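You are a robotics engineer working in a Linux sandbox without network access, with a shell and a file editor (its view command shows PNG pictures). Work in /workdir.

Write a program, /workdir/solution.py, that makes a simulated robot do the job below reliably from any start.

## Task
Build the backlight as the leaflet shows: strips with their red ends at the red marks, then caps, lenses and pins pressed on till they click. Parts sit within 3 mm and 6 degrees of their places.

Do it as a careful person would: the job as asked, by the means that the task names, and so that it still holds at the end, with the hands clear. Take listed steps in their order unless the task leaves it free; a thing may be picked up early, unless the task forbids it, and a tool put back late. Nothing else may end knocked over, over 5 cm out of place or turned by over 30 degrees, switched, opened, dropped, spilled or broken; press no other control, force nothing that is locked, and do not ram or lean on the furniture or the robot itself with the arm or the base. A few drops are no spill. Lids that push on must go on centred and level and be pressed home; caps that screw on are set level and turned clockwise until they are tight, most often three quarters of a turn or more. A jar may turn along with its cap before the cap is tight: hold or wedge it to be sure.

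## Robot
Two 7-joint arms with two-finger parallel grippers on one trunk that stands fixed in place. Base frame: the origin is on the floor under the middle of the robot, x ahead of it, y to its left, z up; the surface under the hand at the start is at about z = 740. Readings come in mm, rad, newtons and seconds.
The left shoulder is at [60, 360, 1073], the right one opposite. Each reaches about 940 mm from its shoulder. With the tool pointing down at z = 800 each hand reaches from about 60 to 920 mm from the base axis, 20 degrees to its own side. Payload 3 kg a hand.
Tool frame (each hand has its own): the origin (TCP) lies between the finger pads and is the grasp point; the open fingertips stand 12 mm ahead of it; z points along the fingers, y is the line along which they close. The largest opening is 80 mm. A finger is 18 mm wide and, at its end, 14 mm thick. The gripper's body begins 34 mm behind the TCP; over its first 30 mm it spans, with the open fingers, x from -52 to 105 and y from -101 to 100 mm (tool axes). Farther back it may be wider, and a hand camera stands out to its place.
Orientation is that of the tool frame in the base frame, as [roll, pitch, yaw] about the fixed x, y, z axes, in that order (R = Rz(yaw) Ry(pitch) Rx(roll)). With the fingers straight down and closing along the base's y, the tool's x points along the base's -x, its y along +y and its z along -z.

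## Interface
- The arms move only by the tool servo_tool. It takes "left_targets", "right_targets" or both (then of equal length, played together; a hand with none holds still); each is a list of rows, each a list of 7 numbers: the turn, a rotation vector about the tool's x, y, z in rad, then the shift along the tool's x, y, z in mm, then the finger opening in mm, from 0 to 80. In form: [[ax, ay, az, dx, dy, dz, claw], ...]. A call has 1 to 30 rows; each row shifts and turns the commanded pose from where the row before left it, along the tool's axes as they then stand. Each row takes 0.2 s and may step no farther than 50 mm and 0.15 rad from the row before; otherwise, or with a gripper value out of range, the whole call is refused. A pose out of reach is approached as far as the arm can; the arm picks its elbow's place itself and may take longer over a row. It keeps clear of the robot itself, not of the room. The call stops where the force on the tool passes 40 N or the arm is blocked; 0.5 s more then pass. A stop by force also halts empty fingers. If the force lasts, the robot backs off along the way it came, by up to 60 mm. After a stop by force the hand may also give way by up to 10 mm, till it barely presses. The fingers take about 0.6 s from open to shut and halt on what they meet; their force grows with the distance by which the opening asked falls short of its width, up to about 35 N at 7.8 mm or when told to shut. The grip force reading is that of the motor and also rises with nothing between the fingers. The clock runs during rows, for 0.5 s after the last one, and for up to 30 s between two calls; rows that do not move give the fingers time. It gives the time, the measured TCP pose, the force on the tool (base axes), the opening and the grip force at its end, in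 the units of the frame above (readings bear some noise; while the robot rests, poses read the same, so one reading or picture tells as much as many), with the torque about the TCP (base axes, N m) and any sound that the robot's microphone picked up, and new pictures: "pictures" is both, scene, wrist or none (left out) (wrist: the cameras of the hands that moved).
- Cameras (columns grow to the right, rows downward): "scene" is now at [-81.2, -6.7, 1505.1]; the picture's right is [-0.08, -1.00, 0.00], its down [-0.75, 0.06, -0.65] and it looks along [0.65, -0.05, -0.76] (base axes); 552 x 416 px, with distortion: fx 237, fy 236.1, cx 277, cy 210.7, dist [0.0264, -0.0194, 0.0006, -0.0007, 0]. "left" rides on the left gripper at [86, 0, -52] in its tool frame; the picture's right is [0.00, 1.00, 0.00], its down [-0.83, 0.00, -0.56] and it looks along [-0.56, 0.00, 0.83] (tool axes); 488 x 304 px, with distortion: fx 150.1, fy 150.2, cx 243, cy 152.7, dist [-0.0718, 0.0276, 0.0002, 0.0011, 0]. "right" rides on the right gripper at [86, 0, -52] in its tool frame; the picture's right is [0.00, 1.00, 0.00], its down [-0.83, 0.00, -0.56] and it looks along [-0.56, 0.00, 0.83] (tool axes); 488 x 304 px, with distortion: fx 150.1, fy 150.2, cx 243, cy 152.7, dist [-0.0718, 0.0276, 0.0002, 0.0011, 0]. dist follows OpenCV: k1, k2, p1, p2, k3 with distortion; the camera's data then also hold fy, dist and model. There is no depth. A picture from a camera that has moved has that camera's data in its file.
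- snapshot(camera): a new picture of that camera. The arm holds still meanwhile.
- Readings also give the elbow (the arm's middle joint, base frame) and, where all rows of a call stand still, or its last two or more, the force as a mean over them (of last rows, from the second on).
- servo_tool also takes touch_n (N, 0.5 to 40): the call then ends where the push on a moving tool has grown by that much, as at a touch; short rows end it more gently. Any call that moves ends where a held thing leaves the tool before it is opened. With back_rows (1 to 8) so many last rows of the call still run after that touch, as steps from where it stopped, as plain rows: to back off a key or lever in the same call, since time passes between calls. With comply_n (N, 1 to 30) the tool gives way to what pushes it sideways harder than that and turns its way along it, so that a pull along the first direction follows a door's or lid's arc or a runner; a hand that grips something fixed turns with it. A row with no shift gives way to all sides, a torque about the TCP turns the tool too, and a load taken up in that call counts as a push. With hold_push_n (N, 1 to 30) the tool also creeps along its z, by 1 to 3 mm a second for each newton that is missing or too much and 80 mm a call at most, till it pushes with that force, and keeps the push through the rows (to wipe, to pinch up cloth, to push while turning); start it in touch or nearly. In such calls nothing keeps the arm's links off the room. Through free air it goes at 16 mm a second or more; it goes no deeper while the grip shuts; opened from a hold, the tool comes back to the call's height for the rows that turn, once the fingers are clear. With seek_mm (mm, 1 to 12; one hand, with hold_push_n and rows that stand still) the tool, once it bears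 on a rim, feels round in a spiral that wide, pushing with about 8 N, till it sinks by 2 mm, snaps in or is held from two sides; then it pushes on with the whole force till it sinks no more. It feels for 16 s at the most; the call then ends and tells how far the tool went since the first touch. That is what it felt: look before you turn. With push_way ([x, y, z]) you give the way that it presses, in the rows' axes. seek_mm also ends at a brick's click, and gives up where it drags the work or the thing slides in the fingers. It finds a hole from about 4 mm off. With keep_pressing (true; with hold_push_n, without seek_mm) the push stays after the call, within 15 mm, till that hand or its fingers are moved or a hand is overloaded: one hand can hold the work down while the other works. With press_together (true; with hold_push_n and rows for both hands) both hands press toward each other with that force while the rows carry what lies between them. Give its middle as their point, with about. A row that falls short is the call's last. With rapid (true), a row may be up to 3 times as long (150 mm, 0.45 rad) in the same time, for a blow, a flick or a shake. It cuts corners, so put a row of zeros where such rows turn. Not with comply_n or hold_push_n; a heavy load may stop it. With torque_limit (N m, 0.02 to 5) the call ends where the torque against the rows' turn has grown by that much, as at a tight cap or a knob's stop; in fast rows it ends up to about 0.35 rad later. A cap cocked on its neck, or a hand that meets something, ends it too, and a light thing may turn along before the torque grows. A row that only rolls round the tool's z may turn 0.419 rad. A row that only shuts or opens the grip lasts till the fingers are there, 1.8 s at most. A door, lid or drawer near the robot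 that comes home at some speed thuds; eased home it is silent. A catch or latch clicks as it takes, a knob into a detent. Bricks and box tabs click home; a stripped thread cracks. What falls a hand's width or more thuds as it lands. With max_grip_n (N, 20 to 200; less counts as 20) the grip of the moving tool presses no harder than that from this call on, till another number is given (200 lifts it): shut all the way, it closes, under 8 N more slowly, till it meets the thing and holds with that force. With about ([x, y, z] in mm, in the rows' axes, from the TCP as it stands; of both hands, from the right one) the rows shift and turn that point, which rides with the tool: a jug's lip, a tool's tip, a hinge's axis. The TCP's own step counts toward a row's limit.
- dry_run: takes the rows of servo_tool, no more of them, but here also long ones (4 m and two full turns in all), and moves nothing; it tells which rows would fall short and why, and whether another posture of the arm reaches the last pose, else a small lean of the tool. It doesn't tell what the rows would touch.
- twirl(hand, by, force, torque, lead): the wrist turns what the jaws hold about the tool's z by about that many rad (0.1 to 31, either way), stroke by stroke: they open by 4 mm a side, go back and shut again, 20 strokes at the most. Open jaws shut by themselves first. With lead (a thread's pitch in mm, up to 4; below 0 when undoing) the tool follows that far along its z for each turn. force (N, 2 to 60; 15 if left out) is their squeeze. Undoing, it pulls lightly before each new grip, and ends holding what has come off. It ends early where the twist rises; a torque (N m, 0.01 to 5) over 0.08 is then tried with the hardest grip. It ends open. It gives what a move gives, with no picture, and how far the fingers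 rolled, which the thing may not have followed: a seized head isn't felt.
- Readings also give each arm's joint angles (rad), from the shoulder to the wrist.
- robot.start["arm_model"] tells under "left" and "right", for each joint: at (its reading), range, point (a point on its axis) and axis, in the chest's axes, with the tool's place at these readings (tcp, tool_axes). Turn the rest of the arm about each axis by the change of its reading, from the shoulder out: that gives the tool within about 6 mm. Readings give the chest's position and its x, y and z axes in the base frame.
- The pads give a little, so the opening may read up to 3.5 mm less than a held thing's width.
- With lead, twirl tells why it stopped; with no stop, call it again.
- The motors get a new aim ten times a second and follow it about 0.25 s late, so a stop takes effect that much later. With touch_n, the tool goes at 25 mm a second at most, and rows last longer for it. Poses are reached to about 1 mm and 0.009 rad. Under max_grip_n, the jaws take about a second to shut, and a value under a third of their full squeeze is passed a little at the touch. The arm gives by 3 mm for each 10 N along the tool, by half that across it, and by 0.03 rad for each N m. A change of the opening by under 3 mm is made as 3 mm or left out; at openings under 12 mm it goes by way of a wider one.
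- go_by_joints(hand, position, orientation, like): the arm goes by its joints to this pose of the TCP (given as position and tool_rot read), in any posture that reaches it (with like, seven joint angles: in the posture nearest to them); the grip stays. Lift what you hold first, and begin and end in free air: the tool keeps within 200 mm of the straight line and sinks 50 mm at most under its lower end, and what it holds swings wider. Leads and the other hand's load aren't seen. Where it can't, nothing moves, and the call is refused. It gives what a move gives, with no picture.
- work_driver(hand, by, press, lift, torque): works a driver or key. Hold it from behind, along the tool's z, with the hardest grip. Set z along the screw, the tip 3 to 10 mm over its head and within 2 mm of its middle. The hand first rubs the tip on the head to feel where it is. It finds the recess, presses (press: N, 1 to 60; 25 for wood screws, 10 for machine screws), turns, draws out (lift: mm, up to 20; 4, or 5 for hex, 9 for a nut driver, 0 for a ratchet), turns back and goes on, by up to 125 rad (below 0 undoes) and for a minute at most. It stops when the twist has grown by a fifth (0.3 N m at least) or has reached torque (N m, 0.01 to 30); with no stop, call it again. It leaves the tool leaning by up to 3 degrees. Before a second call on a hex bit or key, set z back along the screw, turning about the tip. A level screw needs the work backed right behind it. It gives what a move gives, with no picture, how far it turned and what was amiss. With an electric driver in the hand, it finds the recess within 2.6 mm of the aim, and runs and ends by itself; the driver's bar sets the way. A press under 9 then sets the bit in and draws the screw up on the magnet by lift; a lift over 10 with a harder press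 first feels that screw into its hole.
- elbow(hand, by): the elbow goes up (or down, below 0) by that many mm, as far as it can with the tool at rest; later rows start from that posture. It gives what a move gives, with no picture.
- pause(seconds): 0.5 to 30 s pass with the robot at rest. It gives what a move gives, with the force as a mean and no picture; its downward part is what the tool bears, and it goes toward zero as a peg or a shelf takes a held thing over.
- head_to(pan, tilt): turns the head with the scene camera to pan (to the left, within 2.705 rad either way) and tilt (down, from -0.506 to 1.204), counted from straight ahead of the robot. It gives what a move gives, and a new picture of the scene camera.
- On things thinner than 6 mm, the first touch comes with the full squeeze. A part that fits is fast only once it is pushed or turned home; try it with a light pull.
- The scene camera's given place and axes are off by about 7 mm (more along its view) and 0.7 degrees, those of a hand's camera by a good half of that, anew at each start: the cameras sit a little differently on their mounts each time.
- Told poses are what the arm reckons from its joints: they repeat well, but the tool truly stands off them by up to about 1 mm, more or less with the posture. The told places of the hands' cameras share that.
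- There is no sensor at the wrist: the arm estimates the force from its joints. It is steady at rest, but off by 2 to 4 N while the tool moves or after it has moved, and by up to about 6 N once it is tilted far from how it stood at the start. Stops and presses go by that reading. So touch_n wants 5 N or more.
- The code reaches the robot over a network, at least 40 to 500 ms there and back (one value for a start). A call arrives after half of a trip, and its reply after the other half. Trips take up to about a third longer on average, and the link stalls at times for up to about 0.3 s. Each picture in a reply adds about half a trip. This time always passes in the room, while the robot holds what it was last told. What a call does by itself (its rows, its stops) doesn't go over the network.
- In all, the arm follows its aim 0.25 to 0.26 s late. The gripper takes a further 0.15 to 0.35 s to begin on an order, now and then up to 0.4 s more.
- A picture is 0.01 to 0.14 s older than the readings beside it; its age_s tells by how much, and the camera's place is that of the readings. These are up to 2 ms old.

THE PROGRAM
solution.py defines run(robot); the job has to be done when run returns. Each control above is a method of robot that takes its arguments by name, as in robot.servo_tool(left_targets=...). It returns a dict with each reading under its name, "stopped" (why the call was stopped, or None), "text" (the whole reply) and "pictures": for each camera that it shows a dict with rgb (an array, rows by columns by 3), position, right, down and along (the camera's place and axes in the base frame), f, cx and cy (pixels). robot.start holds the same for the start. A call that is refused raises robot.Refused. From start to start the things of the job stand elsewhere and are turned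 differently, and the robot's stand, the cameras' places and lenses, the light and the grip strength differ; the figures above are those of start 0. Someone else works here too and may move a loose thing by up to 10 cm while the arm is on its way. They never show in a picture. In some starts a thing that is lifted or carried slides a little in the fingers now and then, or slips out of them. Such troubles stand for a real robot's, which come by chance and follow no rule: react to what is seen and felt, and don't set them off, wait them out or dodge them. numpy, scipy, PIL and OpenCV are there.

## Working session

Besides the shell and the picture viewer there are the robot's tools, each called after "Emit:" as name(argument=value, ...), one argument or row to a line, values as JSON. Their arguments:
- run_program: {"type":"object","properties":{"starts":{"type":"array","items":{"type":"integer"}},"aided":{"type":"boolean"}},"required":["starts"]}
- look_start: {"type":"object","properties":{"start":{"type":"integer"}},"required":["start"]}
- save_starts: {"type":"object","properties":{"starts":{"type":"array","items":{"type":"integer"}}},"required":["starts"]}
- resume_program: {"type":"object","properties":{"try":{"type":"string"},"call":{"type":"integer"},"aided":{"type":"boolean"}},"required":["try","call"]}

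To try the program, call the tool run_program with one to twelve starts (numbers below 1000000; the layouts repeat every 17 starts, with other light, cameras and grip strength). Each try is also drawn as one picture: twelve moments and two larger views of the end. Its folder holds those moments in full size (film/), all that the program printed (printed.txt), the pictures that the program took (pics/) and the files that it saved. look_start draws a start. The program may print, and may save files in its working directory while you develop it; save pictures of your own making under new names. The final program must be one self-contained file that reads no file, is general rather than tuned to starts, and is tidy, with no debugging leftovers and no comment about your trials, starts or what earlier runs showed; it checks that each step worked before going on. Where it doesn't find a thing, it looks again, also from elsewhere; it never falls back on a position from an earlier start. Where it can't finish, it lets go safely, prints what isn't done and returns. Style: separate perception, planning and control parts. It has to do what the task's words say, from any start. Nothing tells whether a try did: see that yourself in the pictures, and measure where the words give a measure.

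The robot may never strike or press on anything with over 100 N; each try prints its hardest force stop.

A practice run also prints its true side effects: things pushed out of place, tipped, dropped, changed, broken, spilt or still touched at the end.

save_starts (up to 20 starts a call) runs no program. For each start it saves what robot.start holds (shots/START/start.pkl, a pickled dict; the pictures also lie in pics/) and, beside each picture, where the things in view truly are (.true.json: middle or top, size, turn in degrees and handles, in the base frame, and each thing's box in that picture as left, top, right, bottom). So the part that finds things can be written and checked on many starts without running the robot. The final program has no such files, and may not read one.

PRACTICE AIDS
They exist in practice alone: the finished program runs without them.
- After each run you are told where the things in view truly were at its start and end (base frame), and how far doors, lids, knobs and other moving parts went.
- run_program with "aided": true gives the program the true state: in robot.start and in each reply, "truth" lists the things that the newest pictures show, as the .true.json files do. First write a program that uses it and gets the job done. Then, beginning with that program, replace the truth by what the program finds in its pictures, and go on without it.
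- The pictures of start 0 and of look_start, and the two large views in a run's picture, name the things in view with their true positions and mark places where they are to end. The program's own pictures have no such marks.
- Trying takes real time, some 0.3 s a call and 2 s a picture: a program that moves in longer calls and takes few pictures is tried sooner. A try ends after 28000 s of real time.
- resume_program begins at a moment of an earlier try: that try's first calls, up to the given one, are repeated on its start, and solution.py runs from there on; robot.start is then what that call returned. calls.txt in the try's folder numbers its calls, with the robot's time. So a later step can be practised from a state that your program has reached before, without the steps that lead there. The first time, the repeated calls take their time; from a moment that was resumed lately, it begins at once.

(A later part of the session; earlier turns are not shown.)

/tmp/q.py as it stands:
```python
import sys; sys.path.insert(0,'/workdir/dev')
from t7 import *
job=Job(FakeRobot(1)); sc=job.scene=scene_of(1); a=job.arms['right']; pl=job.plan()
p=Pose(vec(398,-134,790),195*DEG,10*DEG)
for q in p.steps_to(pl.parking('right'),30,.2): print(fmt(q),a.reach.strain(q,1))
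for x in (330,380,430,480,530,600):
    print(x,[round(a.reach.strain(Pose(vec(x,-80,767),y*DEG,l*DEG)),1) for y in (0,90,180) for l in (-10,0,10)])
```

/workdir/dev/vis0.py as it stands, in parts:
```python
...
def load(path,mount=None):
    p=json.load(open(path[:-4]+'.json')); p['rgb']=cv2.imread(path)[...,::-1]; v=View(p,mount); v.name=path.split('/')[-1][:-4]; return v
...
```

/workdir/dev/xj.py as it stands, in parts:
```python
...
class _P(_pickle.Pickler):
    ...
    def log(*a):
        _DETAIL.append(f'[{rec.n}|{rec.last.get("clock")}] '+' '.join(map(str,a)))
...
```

```bash
cd /workdir; cat src/b3_parts.py src/b4_scene.py src/c1_reach.py; head -5 src/c2_relief.py; sed -n 5,54p src/c2_relief.py
```

```text
# =============================================================================
# Perception: the small parts
# =============================================================================

@functools.lru_cache
def surface(kind):
    """Dense points on a part, with their normals and albedos."""
    points, normals, albedos = [], [], []
    for (r0, z0, _), (r1, z1, albedo) in zip(kind.profile, kind.profile[1:]):
        length = np.hypot(r1 - r0, z1 - z0)
        for share in np.arange(0.15, length, 0.3) / length:
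            radius = r0 + share * (r1 - r0)
            spokes = ring(1, 0, int(radius * 21) + 4)
            points.append(radius * spokes + (z0 + share * (z1 - z0)) * UP)
            normals.append((spokes * (z1 - z0) - (r1 - r0) * UP) / length)
            albedos.append(np.full(len(spokes), albedo))
    return np.vstack(points), np.vstack(normals), np.concatenate(albedos)


@dataclass
class Sighting:
    """A part as matched in one view: the ray to its centre and how well its picture is explained."""
    part: Part
    eye: np.ndarray
    gain: float
    quality: float

    @property
    def ray(self):
        return unit(self.part.centre - self.eye)


class Patch:
    """A small square of a view, redrawn as if the camera faced it, in which parts are matched."""

    GRAIN = 0.5
    STAMP = 42

    def __init__(self, view, part, scope):
        centre, self.eye = part.centre, view.camera.origin
        ahead = unit(centre - self.eye)
        right = unit(np.cross(view.camera.axes[:, 1], ahead))
        self.frame = Frame(centre, np.stack([right, np.cross(ahead, right), ahead], -1))
        self.distance = np.linalg.norm(centre - self.eye)
        self.blur = 0.8 * self.distance / view.focal[0] / self.GRAIN
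        self.scope = round(scope / self.GRAIN)
        steps = np.arange(-self.scope - 2 * self.STAMP, self.scope + 2 * self.STAMP + 1) * self.GRAIN
        points = self.frame(grid(steps, steps))
        rgb = view.colours_at(view.project(points))
        inner = np.s_[self.STAMP:-self.STAMP, self.STAMP:-self.STAMP]
        background = cv2.medianBlur(rgb.clip(0, 255).astype(np.uint8), 2 * self.STAMP + 1)[inner]
        # A cap is told by its hue, so what a shadow could do to the background counts for less.
        shadow = unit(np.median(background, axis=(0, 1)))
        self.metric = np.float32(np.eye(3) - (0.7 if part.kind is CAP else 0) * np.outer(shadow, shadow))
        self.background = background @ self.metric
        self.difference = rgb[inner] @ self.metric - self.background
        self.seen = view.sees(points[inner]).astype(np.float32)

    def draw(self, part):
        """How a part in the middle of the patch would cover it, and how light it would be."""
        points, normals, albedos = surface(part.kind)
        turn = part.frame.axes
        local = points @ (turn.T @ self.frame.axes)
        cells = np.round(local[:, :2] / (1 + local[:, 2:] / self.distance) / self.GRAIN).astype(int) + self.STAMP
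        order = np.argsort(-local[:, 2])
        order = order[((cells >= 0) & (cells <= 2 * self.STAMP)).all(1)[order]]
        cover, light = np.zeros((2, 2 * self.STAMP + 1, 2 * self.STAMP + 1), np.float32)
        shades = albedos * np.interp(normals @ turn[2], (-1, 0, 1), (0.1, part.kind.side_light, 1))
        light[cells[order, 1], cells[order, 0]] = shades[order]
        cover[cells[order, 1], cells[order, 0]] = 1
        return [cv2.GaussianBlur(layer, (0, 0), self.blur) for layer in (cover, light)]

    def match(self, part):
        """Slides a part's picture over the patch to where it explains most of what differs from the background."""
        def slide(image, stamp):
            return cv2.matchTemplate(image * self.seen, stamp, cv2.TM_CCORR)

        cover, light = self.draw(part)
        colour = np.float32(part.kind.colour) @ self.metric
        agreement = slide(self.difference @ colour, light) + slide(self.background @ colour, light * cover)
        energy = slide(np.float32(colour @ colour), light ** 2) + 1e-3
        hiding = (2 * slide((self.difference * self.background).sum(-1), cover)
                  + slide((self.background ** 2).sum(-1), cover ** 2))
        brightness = (agreement / energy).clip(*part.kind.brightness)
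        gains = 2 * brightness * agreement - brightness ** 2 * energy - hiding
        row, column = (index + 1 for index in np.unravel_index(gains[1:-1, 1:-1].argmax(), gains[1:-1, 1:-1].shape))
        shift = [index - self.scope + np.clip((a - c) / min(2 * (a - 2 * b + c), -1e-6), -1, 1)
                 for index, (a, b, c) in ((column, gains[row, column - 1:column + 2]),
                                          (row, gains[row - 1:row + 2, column]))]
        around = cv2.dilate((light > 0.1).astype(np.float32), np.ones((7, 7), np.uint8))
        window = np.s_[row:row + len(cover), column:column + len(cover)]
        total = ((self.difference[window] ** 2).sum(-1) * self.seen[window] * around).sum()
        shown = (self.seen[window] * light).sum() / light.sum()
        centre = self.frame(vec(*shift, 0) * self.GRAIN)
        return Sighting(replace(part, centre=centre), self.eye, gains[row, column] * self.GRAIN ** 2,
                        gains[row, column] / (total + 1) * (shown > 0.6))


def attitudes(kind):
    """The ways in which a part may rest on a level surface."""
    standing = [(0.0, 0.0)] if kind is PIN else [(0.0, 0.0), (0.0, np.pi)]
    return standing + [(yaw, np.pi / 2) for yaw in np.arange(0, 360, 20) * DEG]


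def identify(views, guess, scope):
    """Finds the kind and attitude that best explain what all the views show near a guess.

    Returns a sighting for each view.
    """
    patches = [Patch(view, guess, scope) for view in views]

    def best_of(trials):
        return max(([patch.match(trial) for patch in patches] for trial in trials),
                   key=lambda sightings: sum(sighting.gain for sighting in sightings))

    kinds = [CAP] if guess.kind is CAP else [LENS, PIN]
    best = best_of(Part(kind, guess.centre, *attitude) for kind in kinds for attitude in attitudes(kind))
    if best[0].part.tilt == np.pi / 2:
        for name, step in (("yaw", 6), ("tilt", 15), ("yaw", 3), ("tilt", 5), ("yaw", 1.5)):
            part = best[0].part
            best = best_of(replace(part, **{name: getattr(part, name) + k * step * DEG}) for k in (0, -1, 1, -2, 2))
    return best


def triangulate(sightings, height, doubt):
    """The point nearest to all the rays, given that it lies about that high."""
    normal, moment = np.outer(UP, UP) / doubt ** 2, UP * height / doubt ** 2
    for sighting in sightings:
        across = np.eye(3) - np.outer(sighting.ray, sighting.ray)
        weight = (250 / np.linalg.norm(sighting.part.centre - sighting.eye)) ** 2
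        normal, moment = normal + weight * across, moment + weight * across @ sighting.eye
    return np.linalg.solve(normal, moment)


def strip_in_hand(view, hold):
    """Where a strip lies in the tool's frame, even if it has slid or swung between the pads, or None."""
    spread, best = (3, 1, 1.5, 0.02, 0.03, 0.01), (0.7, None)
    for shift, swing in itertools.product((0, -7, 7), vec(0, -4, 4, -9, 9, -15, 15) * DEG):
        guess = Frame((shift, 0, 0), rotation(0, swing, 0)) @ hold
        fit = fit_outline([view.of_load], strip_outline, nudged(view.tool @ guess), spread, (5, 3, 2, 2))
        if fit.support > best[0] and fit.count > 25:
            best = (fit.support, guess @ Frame.nudge(fit.values))
        if best[0] > 0.82:
            break
    return best[1]


# =============================================================================
# Perception: what is known to be where
# =============================================================================

class Relief:
    """The height of some things on the table, on a grid of 1 mm."""

    CORNER, SIZE = vec(100, -900), (1100, 1800)

    def __init__(self, table, pieces):
        """Each convex piece counts as high as its highest point."""
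        self.heights = np.full(self.SIZE[::-1], table, np.float32)
        self.widened = {}
        for points in sorted(pieces, key=lambda piece: piece[:, 2].max()):
            hull = cv2.convexHull(np.round(points[:, :2] - self.CORNER).astype(np.int32))
            cv2.fillConvexPoly(self.heights, hull, max(table, float(points[:, 2].max())))

    def under(self, points, room=0):
        """The greatest height within room of each point."""
        if room not in self.widened:
            disc = cv2.getStructuringElement(cv2.MORPH_ELLIPSE if room < 8 else cv2.MORPH_RECT, (2 * room + 1,) * 2)
            self.widened[room] = cv2.dilate(self.heights, disc)
        cells = np.clip(np.round(points[..., :2] - self.CORNER), 0, vec(*self.SIZE) - 1).astype(int)
        return self.widened[room][cells[..., 1], cells[..., 0]]

    def clears(self, points, room, headroom):
        return bool((points[:, 2] - self.under(points, room)).min() >= headroom)


@dataclass(eq=False)
class Seat:
    """A place in the chassis for a strip (kind None) or a part: where its origin belongs."""
    kind: Kind
    point: np.ndarray
    filled: bool = False

    def __str__(self):
        return f"{self.kind.name if self.kind else 'strip'} at ({self.point[0]:.0f}, {self.point[1]:.0f})"


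class Scene:
    """The things on the table as last seen, and which seats are filled."""

    def __init__(self):
        self.table = NOMINAL_TABLE
        self.furniture, self.strips, self.parts = {}, [], []
        self.bare_table = self.table_edge = None
        self.seats = (
            [Seat(None, vec(0, y, LAID_STRIP_HEIGHT)) for y in RIB_ROWS]
            + [Seat(kind, vec(x, y, LAID_STRIP_HEIGHT + kind.half_height))
               for kind, xs in ((CAP, STRIP_HOLES), (LENS, DIODES)) for y in RIB_ROWS for x in xs]
            + [Seat(PIN, vec(x, y, SOCKET_HEIGHT + PIN.half_height)) for x, y in SOCKETS])

    @property
    def chassis(self):
        return self.furniture["chassis"]

    def open_seats(self, kind):
        return [seat for seat in self.seats if seat.kind is kind and not seat.filled]

    def loose(self, kind):
        return self.strips if kind is None else [part for part in self.parts if part.kind is kind]

    def free_holes(self):
        holes = self.furniture["holder"](HOLDER_HOLES) if "holder" in self.furniture else []
        return [hole for hole in holes if all(apart(hole, part.centre) > 12 for part in self.parts)]

    def forget(self, thing):
        self.strips = [strip for strip in self.strips if strip is not thing]
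        self.parts = [part for part in self.parts if part is not thing]

    def pieces(self, without=None, parts=True):
        things = [(frame, PIECES[name]) for name, frame in self.furniture.items()]
        things += [(self.chassis @ Frame(seat.point), seat.kind.pieces if seat.kind else STRIP_PIECES)
                   for seat in self.seats if seat.filled]
        things += [(strip, STRIP_PIECES) for strip in self.strips if strip is not without]
        things += [(part.frame, part.kind.pieces) for part in self.parts if parts and part is not without]
        return [frame(piece) for frame, pieces in things for piece in pieces]

    def ground(self):
        """What parts may rest on."""
        return Relief(self.table, self.pieces(parts=False))

    def survey(self, views):
        """Takes stock of everything from views that cover the table."""
        self.furniture.update(find_furniture(views, self.table))
        if "chassis" not in self.furniture:
            return
        if not any(seat.kind and seat.filled for seat in self.seats):
            self.sort_strips(find_strips(views, self.table))
        overview = Overview(views, self.table)
        green = cv2.medianBlur((overview.votes(is_table) > 0).astype(np.uint8), 7)
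        inland = cv2.erode(green, np.ones((21, 21), np.uint8), borderValue=0) > 0
        self.bare_table = overview.points[::10, ::10][inland[::10, ::10]]
        self.table_edge = cv2.convexHull(overview.points[inland][:, :2].astype(np.float32))
        self.parts = self.find_parts(views)

    def sort_strips(self, strips):
        """Tells the loose strips from those that still lie where they were laid."""
        laid = [seat for seat in self.seats if seat.kind is None and seat.filled]
        self.strips = [strip for strip in strips if all(self.strip_error(strip, seat) > 4.5 for seat in laid)]
        for seat in laid:
            seat.filled = any(self.strip_error(strip, seat) <= 4.5 for strip in strips)

    def strip_error(self, strip, seat):
        """How far a strip's holes are from the feet of a seat's studs."""
        holes = np.array([(x, 0, 0) for x in STRIP_HOLES])
        return abs(strip(holes) - self.chassis(seat.point + holes)).max()

    def buried(self, strip):
        """Whether some other loose strip lies over a strip's place."""
        others = [other(piece) for other in self.strips if other is not strip for piece in STRIP_PIECES]
        face = strip(grid(np.arange(-STRIP_HALF[0], STRIP_HALF[0], 3), (-STRIP_HALF[1], 0, STRIP_HALF[1])))
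        return bool((Relief(self.table, others).under(face) > face[..., 2] + 0.5).any())

    def over_chassis(self, points):
        return (abs(self.chassis.inverse()(points)[..., :2]) < CHASSIS_HALF).all(-1)

    def inland(self, point):
        """How far a point lies from the table's edge."""
        return cv2.pointPolygonTest(self.table_edge, point[:2].tolist(), True) + 40

    def spots(self, view, ground):
        """Guesses at the blue and the pale parts in one view."""
        leaflet = [self.furniture["leaflet"](piece * (1, 1.1, 1)) for piece in PIECES["leaflet"]
                   if "leaflet" in self.furniture]
        pale = [self.chassis(slab(CHASSIS_HALF, WALL_HEIGHT))] + [
            strip(slab(vec(*STRIP_HALF) + 3, PLUG_HEIGHT)) for strip in self.strips]
        rays = view.rays
        heights = self.table + vec(0.5, 5, 10, 15, 19, 25, 60, 120, 190, 250)
        samples = np.array([view.at_height(rays, height) for height in heights if height < view.camera.origin[2]])
        free = view.sees(samples[0], border=1)
        for kind, test, screens in ((CAP, is_blue, leaflet), (LENS, is_pale, leaflet + pale)):
            screened = (Relief(self.table, screens).under(samples, 2) > samples[..., 2]).any(0)
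            for ray, pixels in view.blobs(test, rays, free & ~screened):
                path = view.at_height(ray, self.table + np.arange(40.0, 3, -1)[:, None])
                centre = path[np.argmax(path[:, 2] <= ground.under(path) + 5.5)]
                area = pixels * (np.linalg.norm(centre - view.camera.origin) / view.focal[0]) ** 2
                if pixels > 3 and 35 < area < 1500 and self.inland(centre) > 5:
                    yield Part(kind, centre)

    def review(self, view, centre, radius):
        """Brings the loose parts round a point up to date."""
        def covered(part):
            return apart(part.centre, centre) < radius and view.sees(part.centre + ring(12, 0, 6)).all()

        found = self.find_parts([view], covered)
        self.parts = found + [part for part in self.parts if not covered(part)
                              and not any(self.shows_same(view, new, part) for new in found)]

    def find_parts(self, views, wanted=lambda guess: True):
        """The loose parts that the views show, each as told by the view that shows it best."""
        ground = self.ground()
        guesses = [(view, guess) for view in views for guess in self.spots(view, ground) if wanted(guess)]
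        guesses.sort(key=lambda pair: np.sum((pair[0].camera.origin - pair[1].centre) ** 2 * (3, 3, 1)))
        known = [Part(seat.kind, self.chassis(seat.point)) for seat in self.seats if seat.kind and seat.filled]
        parts = []
        for view, guess in guesses:
            if not any(self.shows_same(view, guess, other) for other in known + parts):
                sighting, = identify([view], guess, 7)
                part = self.settle([sighting], ground)
                if sighting.quality > 0.45 and not any(self.shows_same(view, part, other) for other in known + parts):
                    parts.append(part)
        return parts

    @staticmethod
    def shows_same(view, part, other):
        offset = np.cross(other.centre - part.centre, unit(part.centre - view.camera.origin))
        return (part.kind is CAP) == (other.kind is CAP) and np.linalg.norm(offset) < other.kind.radius + 6

    def settle(self, sightings, ground):
        """The part that the sightings show, at the height that suits what it rests on."""
        part = sightings[0].part
        centre = triangulate(sightings, part.centre[2], 5.0)
        supports = np.unique(ground.under(centre + np.vstack([ring(3, 0, 8), ring(0, 0, 1)])))
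        height = min(supports + part.clearance, key=lambda z: abs(z - centre[2]))
        crossing = min(a.ray @ b.ray for a in sightings for b in sightings) < np.cos(20 * DEG)
        return replace(part, centre=triangulate(sightings, height, 5.0 if crossing and abs(height - centre[2]) > 3 else 0.6))

    def chassis_features(self, eye):
        """The outline of all that is fixed in the chassis by now."""
        laid = [seat.point for seat in self.seats if seat.kind is None and seat.filled]
        covers = [seat.point for seat in self.seats if seat.kind and seat.filled]
        bare_rows = [y for y in RIB_ROWS if all(point[1] != y for point in laid)]
        strip, rim = strip_outline(), rim_outline(eye)
        steep = unit(eye - rim.points)[:, 2] > 0.5
        outline = Outline.join([chassis_outline(eye, bare_rows), rim.where(steep)]
                               + [over_the_wall(replace(strip, points=strip.points + point), eye) for point in laid])
        for point in covers:
            outline = outline.where(np.linalg.norm((outline.points - point)[:, :2], axis=1) > 7)
        return outline

    def track_chassis(self, view):
        """Follows the chassis as it creeps; returns its frame as this view shows it, or None if it is gone."""
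        fits = []
        for shift in ((0, 0, 0), (5, 0, 0), (-5, 0, 0), (0, 5, 0), (0, -5, 0)):
            fits.append(fit_level([view], self.chassis_features, self.chassis @ Frame(shift), (2, 2, 0.7, 0.01),
                                  (6, 4, 2, 2)))
            if fits[-1][1].support > 0.8:
                break
        frame, fit = max(fits, key=lambda pair: pair[1].support)
        if fit.support < 0.48 or fit.count < 25:
            return None
        self.furniture["chassis"] = Frame.level((*frame.origin[:2], self.table), frame.yaw)
        return frame

    def shows_filled(self, view, seat):
        """Whether a seat is seen to hold its part, or None if the view can't tell."""
        if seat.kind is None:
            strip = fit_strip([view], self.chassis @ Frame(seat.point), (2, 2, 3, 0.02, 0.03, 0.01))
            return strip is not None and self.strip_error(strip, seat) < 3
        top = self.chassis(seat.point + seat.kind.half_height * UP)
        if not view.sees(top + ring(12, 0, 6)).all():
            return None
        if seat.kind is CAP:
            return is_blue(view.colours(top + ring(2.5, 0, 8))).mean() > 0.7
        if seat.kind is PIN:
            return is_pale(view.colours(top + ring(4.5, 0, 12))).mean() > 0.5
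        diode = self.chassis(seat.point + (DIODE_HEIGHT - LENS.half_height) * UP)
        return is_yellow(view.colours(diode + ring(1.2, 0, 8))).mean() < 0.3


# =============================================================================
# Planning
# =============================================================================

class Reach:
    """An arm's kinematics with the elbow up, as far as planning needs them."""

    UPPER_ARM, FOREARM, FOREARM_KINK = 326.6, 392.8, 12.1 * DEG
    WRIST_TO_TCP, WRIST_OFFSET = 207.0, 88.0
    SPAN = (270.0, 711.0)
    ROLL = (-3.45, 1.88)

    def __init__(self, start, side):
        self.mirror = 1 if side == "left" else -1
        self.shoulder = vec(*start["chest position"]) + start["arm_model"][side]["point"][0]

    def outward(self, point):
        return bearing(point - self.shoulder)

    def swivel(self, tool, elbow):
        """How far the elbow has swung away from its highest place."""
        arm = unit(tool.origin - self.WRIST_TO_TCP * tool.axis - self.shoulder)
        aside = unit(np.cross(UP, arm))
        return abs(np.arctan2((elbow - self.shoulder) @ aside, (elbow - self.shoulder) @ np.cross(arm, aside)))

    def wound(self, point, yaw):
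        """The winding of a yaw that the wrist can have at that point."""
        middle = self.outward(point) + self.mirror * sum(self.ROLL) / 2
        return middle + wrap(yaw - middle)

    def within(self, pose, farthest, nearest=0.0):
        """The pose moved toward the shoulder or away from it until it lies between those radii."""
        radius = apart(pose.position, self.shoulder)
        return pose.moved((np.clip(radius, nearest, farthest) - radius) * heading(self.outward(pose.position)))

    def strain(self, pose, slack=0.0):
        """0 for an easy pose, rising toward the arm's limits, and infinite beyond them.

        The limits keep a margin, which a slack of 1 uses up.
        """
        tool = pose.frame
        flange = tool.origin - self.WRIST_TO_TCP * tool.axis - self.shoulder
        forearm = unit(flange)
        for _ in range(4):
            offset = unit(forearm - (forearm @ tool.axis) * tool.axis)
            wrist = flange - self.WRIST_OFFSET * offset
            span = np.linalg.norm(wrist)
            sag = np.arccos(np.clip((self.FOREARM ** 2 + span ** 2 - self.UPPER_ARM ** 2)
                                    / (2 * self.FOREARM * span), -1, 1))
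            pitch = np.arcsin(wrist[2] / span) - sag - self.FOREARM_KINK
            forearm = np.cos(pitch) * heading(bearing(wrist)) + np.sin(pitch) * UP
        bend = np.arccos(forearm @ tool.axis)
        twist = abs(wrap(np.arctan2(offset @ np.cross(UP, heading(bearing(wrist))), offset @ heading(bearing(wrist)))))
        winding = pose.yaw - bearing(wrist)
        roll = self.mirror * (winding + wrap(np.arctan2(-offset @ tool.axes[:, 1], -offset @ tool.axes[:, 0]) - winding))
        if not (self.SPAN[0] - 10 * slack < span < self.SPAN[1] + 7 * slack
                and self.ROLL[0] - 0.15 * slack < roll < self.ROLL[1] + 0.15 * slack
                and bend > (12 - 4 * slack) * DEG and twist < (82 + 6 * slack) * DEG):
            return np.inf
        return (max(0, span - 670) / 40) ** 2 + max(0, 30 * DEG - bend) / (10 * DEG) + max(0, twist - 1.0) / 0.3


def skin(low, high, spacing):
    """Points on the surface of a box."""
    axes = [np.linspace(a, b, int(np.ceil((b - a) / spacing)) + 1) for a, b in zip(low, high)]
    axes = [np.linspace(a, b, int(np.ceil((b - a) / spacing)) + 1) for a, b in zip(low, high)]
    points = np.stack(np.meshgrid(*axes), -1).reshape(-1, 3)
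    return points[((points == low) | (points == high)).any(1)]


@functools.lru_cache
def finger_points(opening):
    return np.vstack([skin(low, high, 2.0 if high[2] > 0 else 4.0) for low, high in finger_boxes(opening)])


BODY_POINTS = np.vstack(
    [skin(*PALM_BOX, 7.0), skin((-52, -22, -70), (-32, 22, -44.5), 6.0)]
    + [np.linspace((x, -23, z), (x, 23, z), 8) for a, b in zip(CAMERA_PROFILE, CAMERA_PROFILE[1:])
       for x, z in np.linspace(a, b, 6)]
    + [ring(62, z, 24) for z in range(-100, -300, -20)])


def tip_height(grip, lean):
    """How far the lowest corner of the fingertips lies above a point of the tool."""
    return (grip[2] - FINGER_TIP) * np.cos(lean) + grip[0] * np.sin(lean) - FINGER_HALF_WIDTH * abs(np.sin(lean))


def pad_margin(points):
    """How far inside the pads' rim points of the tool lie."""
    return np.minimum(FINGER_HALF_WIDTH - abs(points[:, 0]), FINGER_TIP - points[:, 2])


def crowding(relief, pose, opening, width=None):
    """0 where the gripper has plenty of room, more where it has less, infinite where it would touch.

    With width, the fingers must also be free to shut that far.
    """
    tool = pose.frame
    if relief.clears(tool(BODY_POINTS), 7, 2.0) and (
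            width is None or relief.clears(tool(finger_points(width + 2)), 0, 0.4)):
        fingers = tool(finger_points(opening))
        for penalty, room in ((0.0, 5), (1.0, 3), (2.5, 2), (5.0, 1)):
            if relief.clears(fingers, room, 0.4):
                return penalty
    return np.inf


def cheapest(candidates, further_cost):
    """The best of some (cost, item) pairs, where further_cost(item) is slow and never negative."""
    best = (np.inf, None)
    for cost, item in sorted(candidates, key=lambda pair: pair[0]):
        if cost >= best[0]:
            break
        best = min(best, (cost + further_cost(item), item), key=lambda pair: pair[0])
    return best
```

```bash
cd /workdir; cat dev/xj.py dev/xp.py dev/harness.py dev/ed.py dev/mk.sh dev/show.sh dev/lib.py; ls; ls runs 2>/dev/null | tail -30
```

```text
_DETAIL=[]; _STATES={}; CAP_CLOCK=1300
_LAY={0:(563,-34),1:(501,-53),2:(694,-14),3:(607,89),4:(641,-55),5:(614,-8),6:(570,-6),7:(532,-157),8:(620,20),9:(608,-80),10:(654,39),11:(636,-151),12:(583,1),13:(619,-9),14:(694,-2),15:(612,7),16:(713,-3)}
class _Stop(BaseException): pass
def _f(p): return f'({p.position[0]:.0f},{p.position[1]:.0f},{p.position[2]:.1f} y{p.yaw/DEG:.0f} l{p.lean/DEG:.0f})'
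def _p(p): return 'gone' if p is None else f'{p.kind.name}{p.centre.round(1)} t{p.tilt/DEG:.0f} y{wrap(p.yaw)/DEG:.0f}'
def _wrap(cls,name,after=None,before=None):
    f=getattr(cls,name)
    def g(self,*a,**k):
        if before: before(self,*a,**k)
        r=f(self,*a,**k)
        if after: after(self,r,*a,**k)
        return r
    setattr(cls,name,g)
def _layout(rec):
    c=[t for t in rec.start.get('truth') or [] if 'chassis' in t['name']]
    return min(_LAY,key=lambda s:apart(_LAY[s],c[0]['centre'])) if c else None
class _P(_pickle.Pickler):
    def persistent_id(s,o): return 'robot' if isinstance(o,Recorder) else o.name if isinstance(o,Kind) else None
def _dump(job):
    import io
    b=io.BytesIO(); keep=[a.reading for a in job.arms.values()]
    for a in job.arms.values(): a.reading={k:v for k,v in a.reading.items() if k not in('pictures','truth')}
    _P(b).dump(job)
    for a,r in zip(job.arms.values(),keep): a.reading=r
    return b.getvalue()
def _load(data,rec):
    import io
    class U(_pickle.Unpickler):
        def persistent_load(s,i): return rec if i=='robot' else {'cap':CAP,'lens':LENS,'pin':PIN}[i]
    return U(io.BytesIO(data)).load()
def instrument(rec,job):
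    import builtins
    def log(*a):
        _DETAIL.append(f'[{rec.n}|{rec.last.get("clock")}] '+' '.join(map(str,a)))
    rec.say=log
    def loud(*a): builtins.print(f'[{rec.n}|{rec.last.get("clock"):.0f}]',*[str(x)[:160] if 'Traceback' not in str(x) else x for x in a]); log('!!',*a)
    globals()['print']=loud
    def near(p):
        T=[t for t in rec.truth or [] if t['name'].split()[-1] in ('cap','lens','pin')]
        if not T or p is None: return ''
        t=min(T,key=lambda t:np.linalg.norm(t['centre']-p.centre)); return f"T {t['name'].split()[-1]} d{(t['centre']-p.centre).round(1)} t{t['tilt']} y{t['yaw']}"
    def surveyed(s,r,views):
        log('SURVEY',round(s.table,1),{n[:3]:(*f.origin[:2].round().astype(int).tolist(),round(f.yaw/DEG)) for n,f in s.furniture.items()},'strips',len(s.strips),{k.name:len(s.loose(k)) for k in (CAP,LENS,PIN)})
    def check(s,*a,**k):
        if rec.last.get('clock',0)>rec.cap: raise _Stop()
    rec.cap=rec.last.get('clock',0)+CAP_CLOCK
    _wrap(Job,'advance',before=lambda s,k: (_STATES.__setitem__(rec.n,_dump(s)),log('ADVANCE',k and k.name),check(s)))
    _wrap(Job,'take_stock',before=check)
    _wrap(Scene,'survey',surveyed)
    _wrap(Scene,'track_chassis',lambda s,r,v: log('  chassis',r and (r.origin.round(1),round(r.yaw/DEG,2))))
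    _wrap(Scene,'shows_filled',lambda s,r,v,seat: r or log('  filled?',seat,r))
    _wrap(Job,'inspect',lambda s,r,arm,part: log('INSPECT',arm.side,_p(r[0]),near(r[0] or part)))
    _wrap(Job,'examine',lambda s,r,views,part: log('  examine',len(views),_p(r),'q',rec.q,near(r)))
    idf=identify
    def ident(*a,**k):
        r=idf(*a,**k); rec.q=[round(float(x.quality),2) for x in r]; return r
    globals()['identify']=ident
    sih=strip_in_hand
    def sih2(view,hold):
        r=sih(view,hold); log('  in hand',r and ((hold.inverse()@r).origin.round(1),(Rotation.from_matrix((hold.inverse()@r).axes).as_rotvec()/DEG).round(1))); return r
    globals()['strip_in_hand']=sih2
    def lowered(s,r,goal,beyond=0):
        log('  lower',s.side,_f(goal),'over',round(r,1),'xy',(s.tool.origin-goal.position)[:2].round(1),'yaw',round((Pose.near(s.tool,goal.yaw).yaw-goal.yaw)/DEG,2),'F',s.force,'touch' if s.reading['stopped'] else ''); s.goal=goal
    _wrap(Arm,'lower',lowered)
    _wrap(Arm,'take',lambda s,r,part,tr: log('  grip',s.opening,(s.load.hold if part else s.load.hold.inverse()).origin.round(1),'seating' if tr.seating else f'put lean {tr.put_lean/DEG:.0f}'))
    st=lambda s: f'F{s.force} over {s.height_over(s.goal):.1f} xy {(s.tool.origin-s.goal.position)[:2].round(1)}'
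    _wrap(Arm,'bear_down',lambda s,r,f: log('  bear',f,st(s),'CLICK' if r else '',s.reading['stopped'] or ''))
    _wrap(Arm,'ease_off',lambda s,r: r and log('  ease CLICK'))
    _wrap(Arm,'feel_in',lambda s,r: log('  FEEL',st(s),'CLICK' if r else ''))
    _wrap(Job,'seat_part',lambda s,r,arm: log('SEATED',sum(x.filled for x in s.scene.seats)))
    _wrap(Job,'set_down',lambda s,r,arm: log('SET DOWN'))
    _wrap(Job,'lay_strip',lambda s,r,arm: log('LAID'))
def _resumed(rec):
    """the state saved at the moment that a resumed try begins with"""
    import glob
    if rec.start.get('clock',0)<1: return None
    run,call=open('/workdir/dev/resume.txt').read().split()
    job=_load(_pickle.load(open(glob.glob(f'/workdir/runs/{run}/states.pkl')[0],'rb'))[int(call)],rec); rec.n=int(call)
    for a in job.arms.values(): a.reading=rec.start
    return job
def scenario(rec,job): job.build()
def experiment(rec):
    rec.verbose=False
    job=_resumed(rec) or Job(rec); instrument(rec,job)
    try:
        try: scenario(rec,job)
        finally: job.wind_up()
    except _Stop: print('clock cap')
    except Exception: print(_tb.format_exc())
    open('detail.txt','w').write('\n'.join(_DETAIL)+'\n'); _pickle.dump(_STATES,open('states.pkl','wb'))
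def scenario(rec,job):
    lay=_layout(rec); print('layout',lay); count={}; log=rec.say
    def st(arm,put): return f"{arm.force[2]:.0f}/{np.hypot(*arm.force[:2]):.0f}@{arm.height_over(put):.1f}"+'!'*arm.clicked
    def seat_part(self,arm):
        part, grip, transfer = arm.load.part, arm.load.hold.origin, arm.load.transfer
        k=part.kind; count[k.name]=count.get(k.name,0)+1
        seat, put = self.plan().seat(arm.side, k, grip, transfer.put_lean)[1]
        transfer.seating = False
        chassis = self.track_chassis(arm.look(self.way(arm, put.raised(self.HOVER))))
        arm.clicked = False
        put=Pose.placing(grip, chassis(seat.point), put.yaw, put.lean); arm.goal=put
        if k is PIN:
            if count['pin']==1:
                for axis in ((1,0),(0,1)):
                    out=[]
                    for d in (-2.4,-1.6,-.8,0,.8,1.6,2.4):
                        g=put.moved(d*vec(*axis,0)@rotation(0,0,put.yaw).T)
                        arm.move(g.raised(9),rest=2,pace=10); s=arm.stands; aim=g.moved(arm.pose.position-s.position-(g.raised(9).position-g.raised(9).position))
                        arm.move(aim.raised(3.5),pace=1.5,rest=1,touch_n=5)
                        xy=((arm.tool.origin-put.position)@rotation(0,0,put.yaw))[:2]
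                        out.append(f'{xy[0]:.1f},{xy[1]:.1f}:{arm.height_over(put):.1f}'); arm.move(arm.stands.raised(4),pace=10,rest=1); arm._start_afresh()
                    log('MAP',*out)
                chassis = self.track_chassis(arm.look([put.raised(self.HOVER)]))
                put=Pose.placing(grip, chassis(seat.point), put.yaw, put.lean)
            arm.lower(put,1)
            if (lay+count['pin'])%2:
                out=[]
                for f in (10,10,16,16,22,28):
                    if arm.clicked: break
                    arm.move(rest=5,hold_push_n=f,comply_n=2); arm._start_afresh(); out.append(st(arm,put))
                log('COMPLY',*out)
            else: arm.press(32,put.raised(-0.8))
            if arm.height_over(put)>4.5 and not arm.clicked:
                arm.ease_off(); arm.rise(8); put=arm.feel_in(put,4.5,20,1.2) or put
        else: put=arm.feel_in(put, k.entry, 13, 1.2) or put
        arm.ease_off()
        centre = arm.tool(grip) - arm.height_over(put) * UP
        arm.release(transfer.width + 8)
        if not arm.clicked:
            log('TOP'); arm.PRESS_STEP=1.0 if k is not PIN else 2; self.press_from_above(arm, k, centre)
            if not arm.clicked:
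                arm.PRESS_STEP=2; self.press_from_above(arm, k, centre)
            arm.PRESS_STEP=2
        print('RESULT',k.name,arm.clicked); seat.filled=True
    Job.seat_part=seat_part
    job.persevere(job.get_ready, lambda: all(arm.optics.calibrated for arm in job.arms.values()))
    sc=job.scene
    if job.persevere(lambda: job.advance(None),lambda: len(sc.open_seats(None))<3,2):
        y=[s.point[1] for s in sc.seats if s.filled][0]
        sc.seats=[s for s in sc.seats if s.kind in (None,PIN) or s.point[1]==y]
        for k in (CAP,LENS,PIN): job.persevere(lambda: job.advance(k),lambda: not sc.open_seats(k),4)
CAP_CLOCK=520


# ---- development harness (not part of the final program) ----
import pickle as _pickle, traceback as _tb, time as _time, os as _os
np.set_printoptions(precision=2, suppress=True, linewidth=170)
import sys as _sys, types as _types
def _expose():
    m=_types.ModuleType('solmod'); _sys.modules['solmod']=m
    for k,v in list(globals().items()):
        if isinstance(v,type) and v.__module__ in (__name__,'solmod') or isinstance(v,_types.FunctionType) and v.__module__==__name__:
            v.__module__='solmod'; setattr(m,k,v)
class Recorder:
    def __init__(s, robot, verbose=True):
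        s._r=robot; s.start={'arm_model':_pickle.load(open('/workdir/shots/0/start.pkl','rb'))['arm_model'],**robot.start}; s.Refused=robot.Refused; s.log=[]; s.n=0; s.verbose=verbose; s.truth=robot.start.get('truth'); s.t0=_time.time(); s.last=robot.start
        s._keep('start',{},robot.start)
    def _keep(s,name,k,r):
        q={a:b for a,b in r.items() if a!='pictures'}
        q['pictures']={c:{**p,'rgb':cv2.imencode('.png',np.asarray(p['rgb']))[1].tobytes()} for c,p in (r.get('pictures') or {}).items()}
        s.log.append((name,k,q))
    def __getattr__(s,name):
        f=getattr(s._r,name)
        def call(**k):
            r=f(**k); s.n+=1; s._keep(name,k,r)
            if r.get('truth'): s.truth=r['truth']
            if 'clock' in r: s.last=r
            extra=[l for l in r['text'].split('\n') if l and not l.startswith(('left_','right_','chest','head','clock','picture','stops so far','left joints allow','right joints allow'))]
            if s.verbose or [l for l in extra if 'changed by as much' not in l and l!='heard: snap']:
                hs=[h for h in ('left','right') if h+'_targets' in k or k.get('hand')==h]
                o={a:b for a,b in k.items() if not a.endswith('_targets')}
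                (s.__dict__.get('say') or print)(f'      >',name if name!='servo_tool' else '',*[f"{h[0].upper()}{len(k.get(h+'_targets',[]))} {r[h+'_position']} F{r[h+'_contact_force']} op{r[h+'_opening']}/{r[h+'_grasp_force']}" for h in hs if h+'_position' in r],o or '',' | '.join(extra).replace('the force on the tool changed by as much as was asked; the commanded pose now lies on the row\'s line, as far along as the tool got','TOUCH'))
            return r
        return call
    def save(s):
        _pickle.dump(s.log,open('log.pkl','wb'))
        print('wall',round(_time.time()-s.t0),'calls',s.n)
def run(robot):
    _expose(); rec=Recorder(robot)
    try: experiment(rec)
    except Exception: print(_tb.format_exc())
    finally: rec.save()
def _p(p): return '/workdir/'+(p if '/' in p else 'src/'+p)
def sub(p,a,b,n=1):
    p=_p(p); s=open(p).read(); assert s.count(a)==n,(p,a,s.count(a)); open(p,'w').write(s.replace(a,b))
def between(p,a,b,new):
    p=_p(p); s=open(p).read(); i=s.index(a); j=s.index(b,i) if b else len(s); open(p,'w').write(s[:i]+new+s[j:])
#!/bin/bash
# mk.sh [experiment files...] : builds solution.py with the harness
cd /workdir; cat src/*.py dev/harness.py "$@" > solution.py; python3 -m py_compile solution.py && echo built
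#!/bin/bash
# show.sh run from to [all]
awk -F'[][|]' -v a=$2 -v b=$3 '$2>=a && $2<=b' /workdir/runs/$1/detail.txt | sed 's/stops so far: [0-9]*, the hardest at [0-9]* N//; s/array//g; s/  */ /g' | if [ -z "$4" ]; then grep -v '^\[[0-9|.]*\] >'; else cat; fi | cut -c1-${W:-170}
import glob,pickle,json,sys,time
_src=''.join(open(f).read() for f in sorted(glob.glob('/workdir/src/*.py')))
open('/tmp/_all.py','w').write(_src)
sys.path.insert(0,'/tmp')
from _all import *
import _all; sys.modules['solmod']=_all
np.set_printoptions(precision=2, suppress=True, linewidth=170)
def mkview(r,h,optics): return View(r['pictures'][h],optics,Frame(r[h+'_position'],Rotation.from_euler('xyz',r[h+'_tool_rot']).as_matrix()),r[h+'_opening'])
def truth(s):
    things={}
    for c in ('scene','left','right'):
        for t in json.load(open(f'/workdir/shots/{s}/pics/000_{c}.true.json'))['things']: things[(t['name'],tuple(t['centre']))]=t
    return list(things.values())
def draw(view,items,k=3,crop=None):
    im=cv2.resize(view.rgb.clip(0,255).astype(np.uint8),None,fx=k,fy=k,interpolation=cv2.INTER_CUBIC)
    for j,(frame,of) in enumerate(items):
        o=of(frame.inverse()(view.camera.origin)); P=frame(o.points)
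        if not len(P): continue
        vis,found,n,off=view.find_edges(P,o,frame.axes,2); px=view.project(P)
        for p,a,b,d in zip(px,vis,found,off):
            if a: cv2.circle(im,tuple(((p+.5)*k*16).astype(int).tolist()),16,(0,255,0) if b and abs(d)<.7 else (255,0,255),-1,cv2.LINE_AA,4)
    if crop is not None:
        c=view.project(crop[0]); r=crop[1]
        im=cv2.getRectSubPix(im,(int(2*r*k),int(2*r*k)),tuple(((c+.5)*k).tolist()))
    return im
def sheet(ims,cols,path='/workdir/v/a.png'):
    H=max(i.shape[0] for i in ims);W=max(i.shape[1] for i in ims)
    ims=[cv2.copyMakeBorder(i,0,H-i.shape[0],0,W-i.shape[1],0) for i in ims]
    while len(ims)%cols: ims.append(ims[0]*0)
    cv2.imwrite(path,np.vstack([np.hstack(ims[i:i+cols]) for i in range(0,len(ims),cols)])[...,::-1])
def loadlog(run):
    L=pickle.load(open(glob.glob(f'/workdir/runs/{run}*/log.pkl')[0],'rb'))
    for n,k,q in L:
        for p in q['pictures'].values():
            if isinstance(p['rgb'],bytes): p['rgb']=cv2.imdecode(np.frombuffer(p['rgb'],np.uint8),1)
    return L

def views(L,optics):
    out={}; last=None
    for i,(n,k,q) in enumerate(L):
        if 'clock' in q: last=q
        for h in ('left','right'):
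            if h in q['pictures']: out[i,h]=mkview({**last,'pictures':q['pictures']},h,optics[h])
    return out
from scipy.optimize import least_squares
def dims(V,model,par,sig={},reaches=(3,2,1.5,1.5)):
    """model(p,view)->[(frame,outline)] with a point count that is stable under small changes"""
    names=list(par); x=np.array([par[n] for n in names],float); x0=x.copy(); S=np.array([sig.get(n,3.) for n in names])
    for reach in reaches:
        J=[];M=[];G=[]
        for v in V:
            items=model(dict(zip(names,x)),v); alts=[model(dict(zip(names,x+1e-4*e)),v) for e in np.eye(len(x))]
            for j,(f,o) in enumerate(items):
                if not len(o.points) or any(len(a[j][1].points)!=len(o.points) for a in alts): continue
                P=f(o.points); vis,found,n,off=v.find_edges(P,o,f.axes,reach); b=v.project(P)
                J.append(np.array([((v.project(a[j][0](a[j][1].points))-b)*n).sum(1)*1e4 for a in alts]).T[found]); M.append(off[found])
        J=np.vstack(J);M=np.concatenate(M); d=np.zeros(len(x))
        for sc in (1.5,.8,.4,.4):
            w=1/(1+((M-J@d)/sc)**2)/.25; H=(J.T*w)@J+np.diag(1/S**2); d=np.linalg.solve(H,(J.T*w)@M-(x-x0)/S**2)
        x=x+d
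    sd=np.sqrt(np.diag(np.linalg.inv(H)))
    print(' '.join(f'{n}={a:.2f}±{b:.2f}' for n,a,b in zip(names,x,sd)),'n',len(M),'med',np.median(abs(M-J@d)).round(2))
    return dict(zip(names,x))

def recal(run):
    """optics, scene after the calibration of a run of the whole job"""
    import os
    c=f'/tmp/cal_{run}.pkl'
    L=loadlog(run)
    if os.path.exists(c): return (L,*pickle.load(open(c,'rb')))
    import re
    D=open(f'/workdir/runs/{run}/detail.txt').read()
    m=re.findall(r'\[(\d+)\|[\d.]+\] SURVEY table ([\d.]+)',D); n,table=int(m[1][0]),float(m[1][1])
    O={h:Optics() for h in ('left','right')}; V=views(L[:n+1],O); V={k:v for k,v in V.items() if k[0]>0}
    by={h:[v for (i,s),v in V.items() if s==h] for h in O}
    for h in O: balance_colours(by[h][:4],740)
    sc=Scene(); sc.furniture=find_furniture(by['left'][:4]+by['right'][:4],740); sc.table=table
    for h in O: calibrate(by[h],Frame.level((*sc.chassis.origin[:2],table),sc.chassis.yaw))
    sc.survey(by['left']+by['right'])
    pickle.dump((O,sc),open(c,'wb')); return L,O,sc

def state(run,n):
    """the job as it stood at the last ADVANCE up to call n"""
    import io
    S=pickle.load(open(f'/workdir/runs/{run}/states.pkl','rb')); k=max(x for x in S if x<=n)
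    class U(pickle.Unpickler):
        def persistent_load(s,i): return None if i=='robot' else {'cap':CAP,'lens':LENS,'pin':PIN}[i]
    return U(io.BytesIO(S[k])).load()
def rawlog(run): return pickle.load(open(f'/workdir/runs/{run}/log.pkl','rb'))
def viewat(L,i,job):
    q=dict(L[i][2]); last=next(x[2] for x in L[i::-1] if 'clock' in x[2])
    h=next(h for h in ('left','right') if h in q['pictures']); p=dict(q['pictures'][h]); p['rgb']=cv2.imdecode(np.frombuffer(p['rgb'],np.uint8),1) if isinstance(p['rgb'],bytes) else p['rgb']
    return mkview({**last,'pictures':{h:p}},h,job.arms[h].optics)
def crop(view,point,r,k,marks=()):
    im=cv2.resize((view.rgb*view.optics.gain).clip(0,255).astype(np.uint8),None,fx=k,fy=k,interpolation=cv2.INTER_CUBIC)
    for P in marks:
        for p in view.project(np.reshape(P,(-1,3))): cv2.circle(im,tuple(((p+.5)*k*16).astype(int).tolist()),14,(255,0,255),-1,cv2.LINE_AA,4)
    return cv2.getRectSubPix(im,(int(2*r*k),int(2*r*k)),tuple(((view.project(point)+.5)*k).tolist()))
__pycache__
dev
pics
runs
shots
solution.py
src
start0
v
011_start4
011_start5
011_start6
011_start7
011_start8
011_start9
012_start0
012_start14
012_start3
012_start6
013_start17
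013_start18
013_start19
013_start20
013_start21
013_start22
013_start23
013_start24
013_start26
013_start28
013_start30
013_start31
014_start17
014_start18
014_start20
014_start23
014_start24
014_start26
014_start28
014_start31
```

```bash
cd /workdir; cat dev/q.py dev/seats.py; python3 - <<'E'
import pickle,glob,collections
c=collections.Counter()
for f in glob.glob('runs/01[23]*/log.pkl'):
    for n,k,q in pickle.load(open(f,'rb')):
        for l in q.get('text','').split('\n'):
            if 'heard' in l: c[l]+=1
print(c)
L=pickle.load(open('runs/013_start19/log.pkl','rb'))
for n,k,q in L:
    if 'heard' in q.get('text',''): print(q.keys()); print(q['text']); break
E
```

```text
import pickle,glob,sys,numpy as np
def raw(run): return pickle.load(open(glob.glob(f'/workdir/runs/{run}/log.pkl')[0],'rb'))
def heard(q): return [l for l in q['text'].split('\n') if 'heard' in l]
import sys,re,glob
def events(run):
    kind=None; ev=None; grip=None
    for l in open(run+'/detail.txt'):
        m=re.match(r'\[(\d+)\|([\d.]+)\] +(.*)',l)
        if not m: continue
        n,t=int(m[1]),m[3]
        if t.startswith('ADVANCE'): kind=t.split()[1]
        if t.startswith('grip'): grip=t
        if t.startswith('lower'):
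            if ev and ev['steps']: yield ev
            g=re.match(r'lower (\w+) \((\S+) y(\S+) l(\S+)\) over (\S+)',t); ev=dict(n=n,kind=kind,side=g[1][0],at=g[2],yaw=g[3],lean=g[4],over=float(g[5]),steps=[],grip=grip,click=False)
        if t.startswith(('bear','FEEL')):
            g=re.search(r'F\[(.*?)\] over (\S+)',t); F=[float(x) for x in g[1].split()]
            ev['steps'].append(('S' if t[0]=='F' else '')+f"{F[2]:.0f}/{(F[0]**2+F[1]**2)**.5:.0f}@{g[2]}"+('!' if 'CLICK' in t else '')+('#' if 'force' in t else ''))
            ev['click']|='CLICK' in t
        if t.startswith('ease CLICK'): ev['steps'].append('e!'); ev['click']=True
    if ev and ev['steps']: yield ev
if __name__=='__main__':
    for run in sorted(glob.glob(f'/workdir/runs/{sys.argv[1]}*')):
        for e in events(run):
            if eval(sys.argv[2]): print(run[-2:],e['n'],e['kind'],e['side'],e['at'].rsplit(',',1)[0],'y'+e['yaw'],'l'+e['lean'],e['over'],*e['steps'])
Counter({'heard: snap': 173, 'heard: pop': 6})
dict_keys(['stopped', 'text', 'clock', 'left_position', 'left_tool_rot', 'left_contact_force', 'left_moment', 'left_opening', 'left_grasp_force', 'left_joint angles', 'left_elbow', 'right_position', 'right_tool_rot', 'right_contact_force', 'right_moment', 'right_opening', 'right_grasp_force', 'right_joint angles', 'right_elbow', "right joints allow a turn about the tool's z of", 'chest position', 'chest axes', 'head pan, tilt', 'heard', 'truth', 'pictures'])
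clock: 216.4
left_position: [379.3, 519.4, 960.4]
left_tool_rot: [3.141, 0.002, 3.14]
left_contact_force: [-1.1, 0.5, 0.5]
left_moment: [-0.06, 0.05, 0.0]
left_opening: 49.7
left_grasp_force: 0.2
left_joint angles: [-0.274, -0.417, -0.206, 2.812, -0.122, 0.74, -0.375]
left_elbow: [2.8, 361.9, 1395.0]
right_position: [637.4, 122.1, 768.0]
right_tool_rot: [-3.134, 0.003, -1.311]
right_contact_force: [-6.1, -4.6, 24.9]
right_moment: [-0.1, 0.06, -0.02]
right_opening: 10.8
right_grasp_force: 38.1
right_joint angles: [0.489, 1.086, 0.304, 1.203, -0.346, 0.895, -0.977]
right_elbow: [328.0, -190.1, 1151.1]
right joints allow a turn about the tool's z of: [3.491, -2.793]
chest position: [-0.5, -0.3, 1073.0]
chest axes: [[1.0, 0.0, 0.0006], [0.0, 1.0, 0.0002], [-0.0006, -0.0002, 1.0]]
head pan, tilt: [-0.072, 0.705]
heard: snap
```

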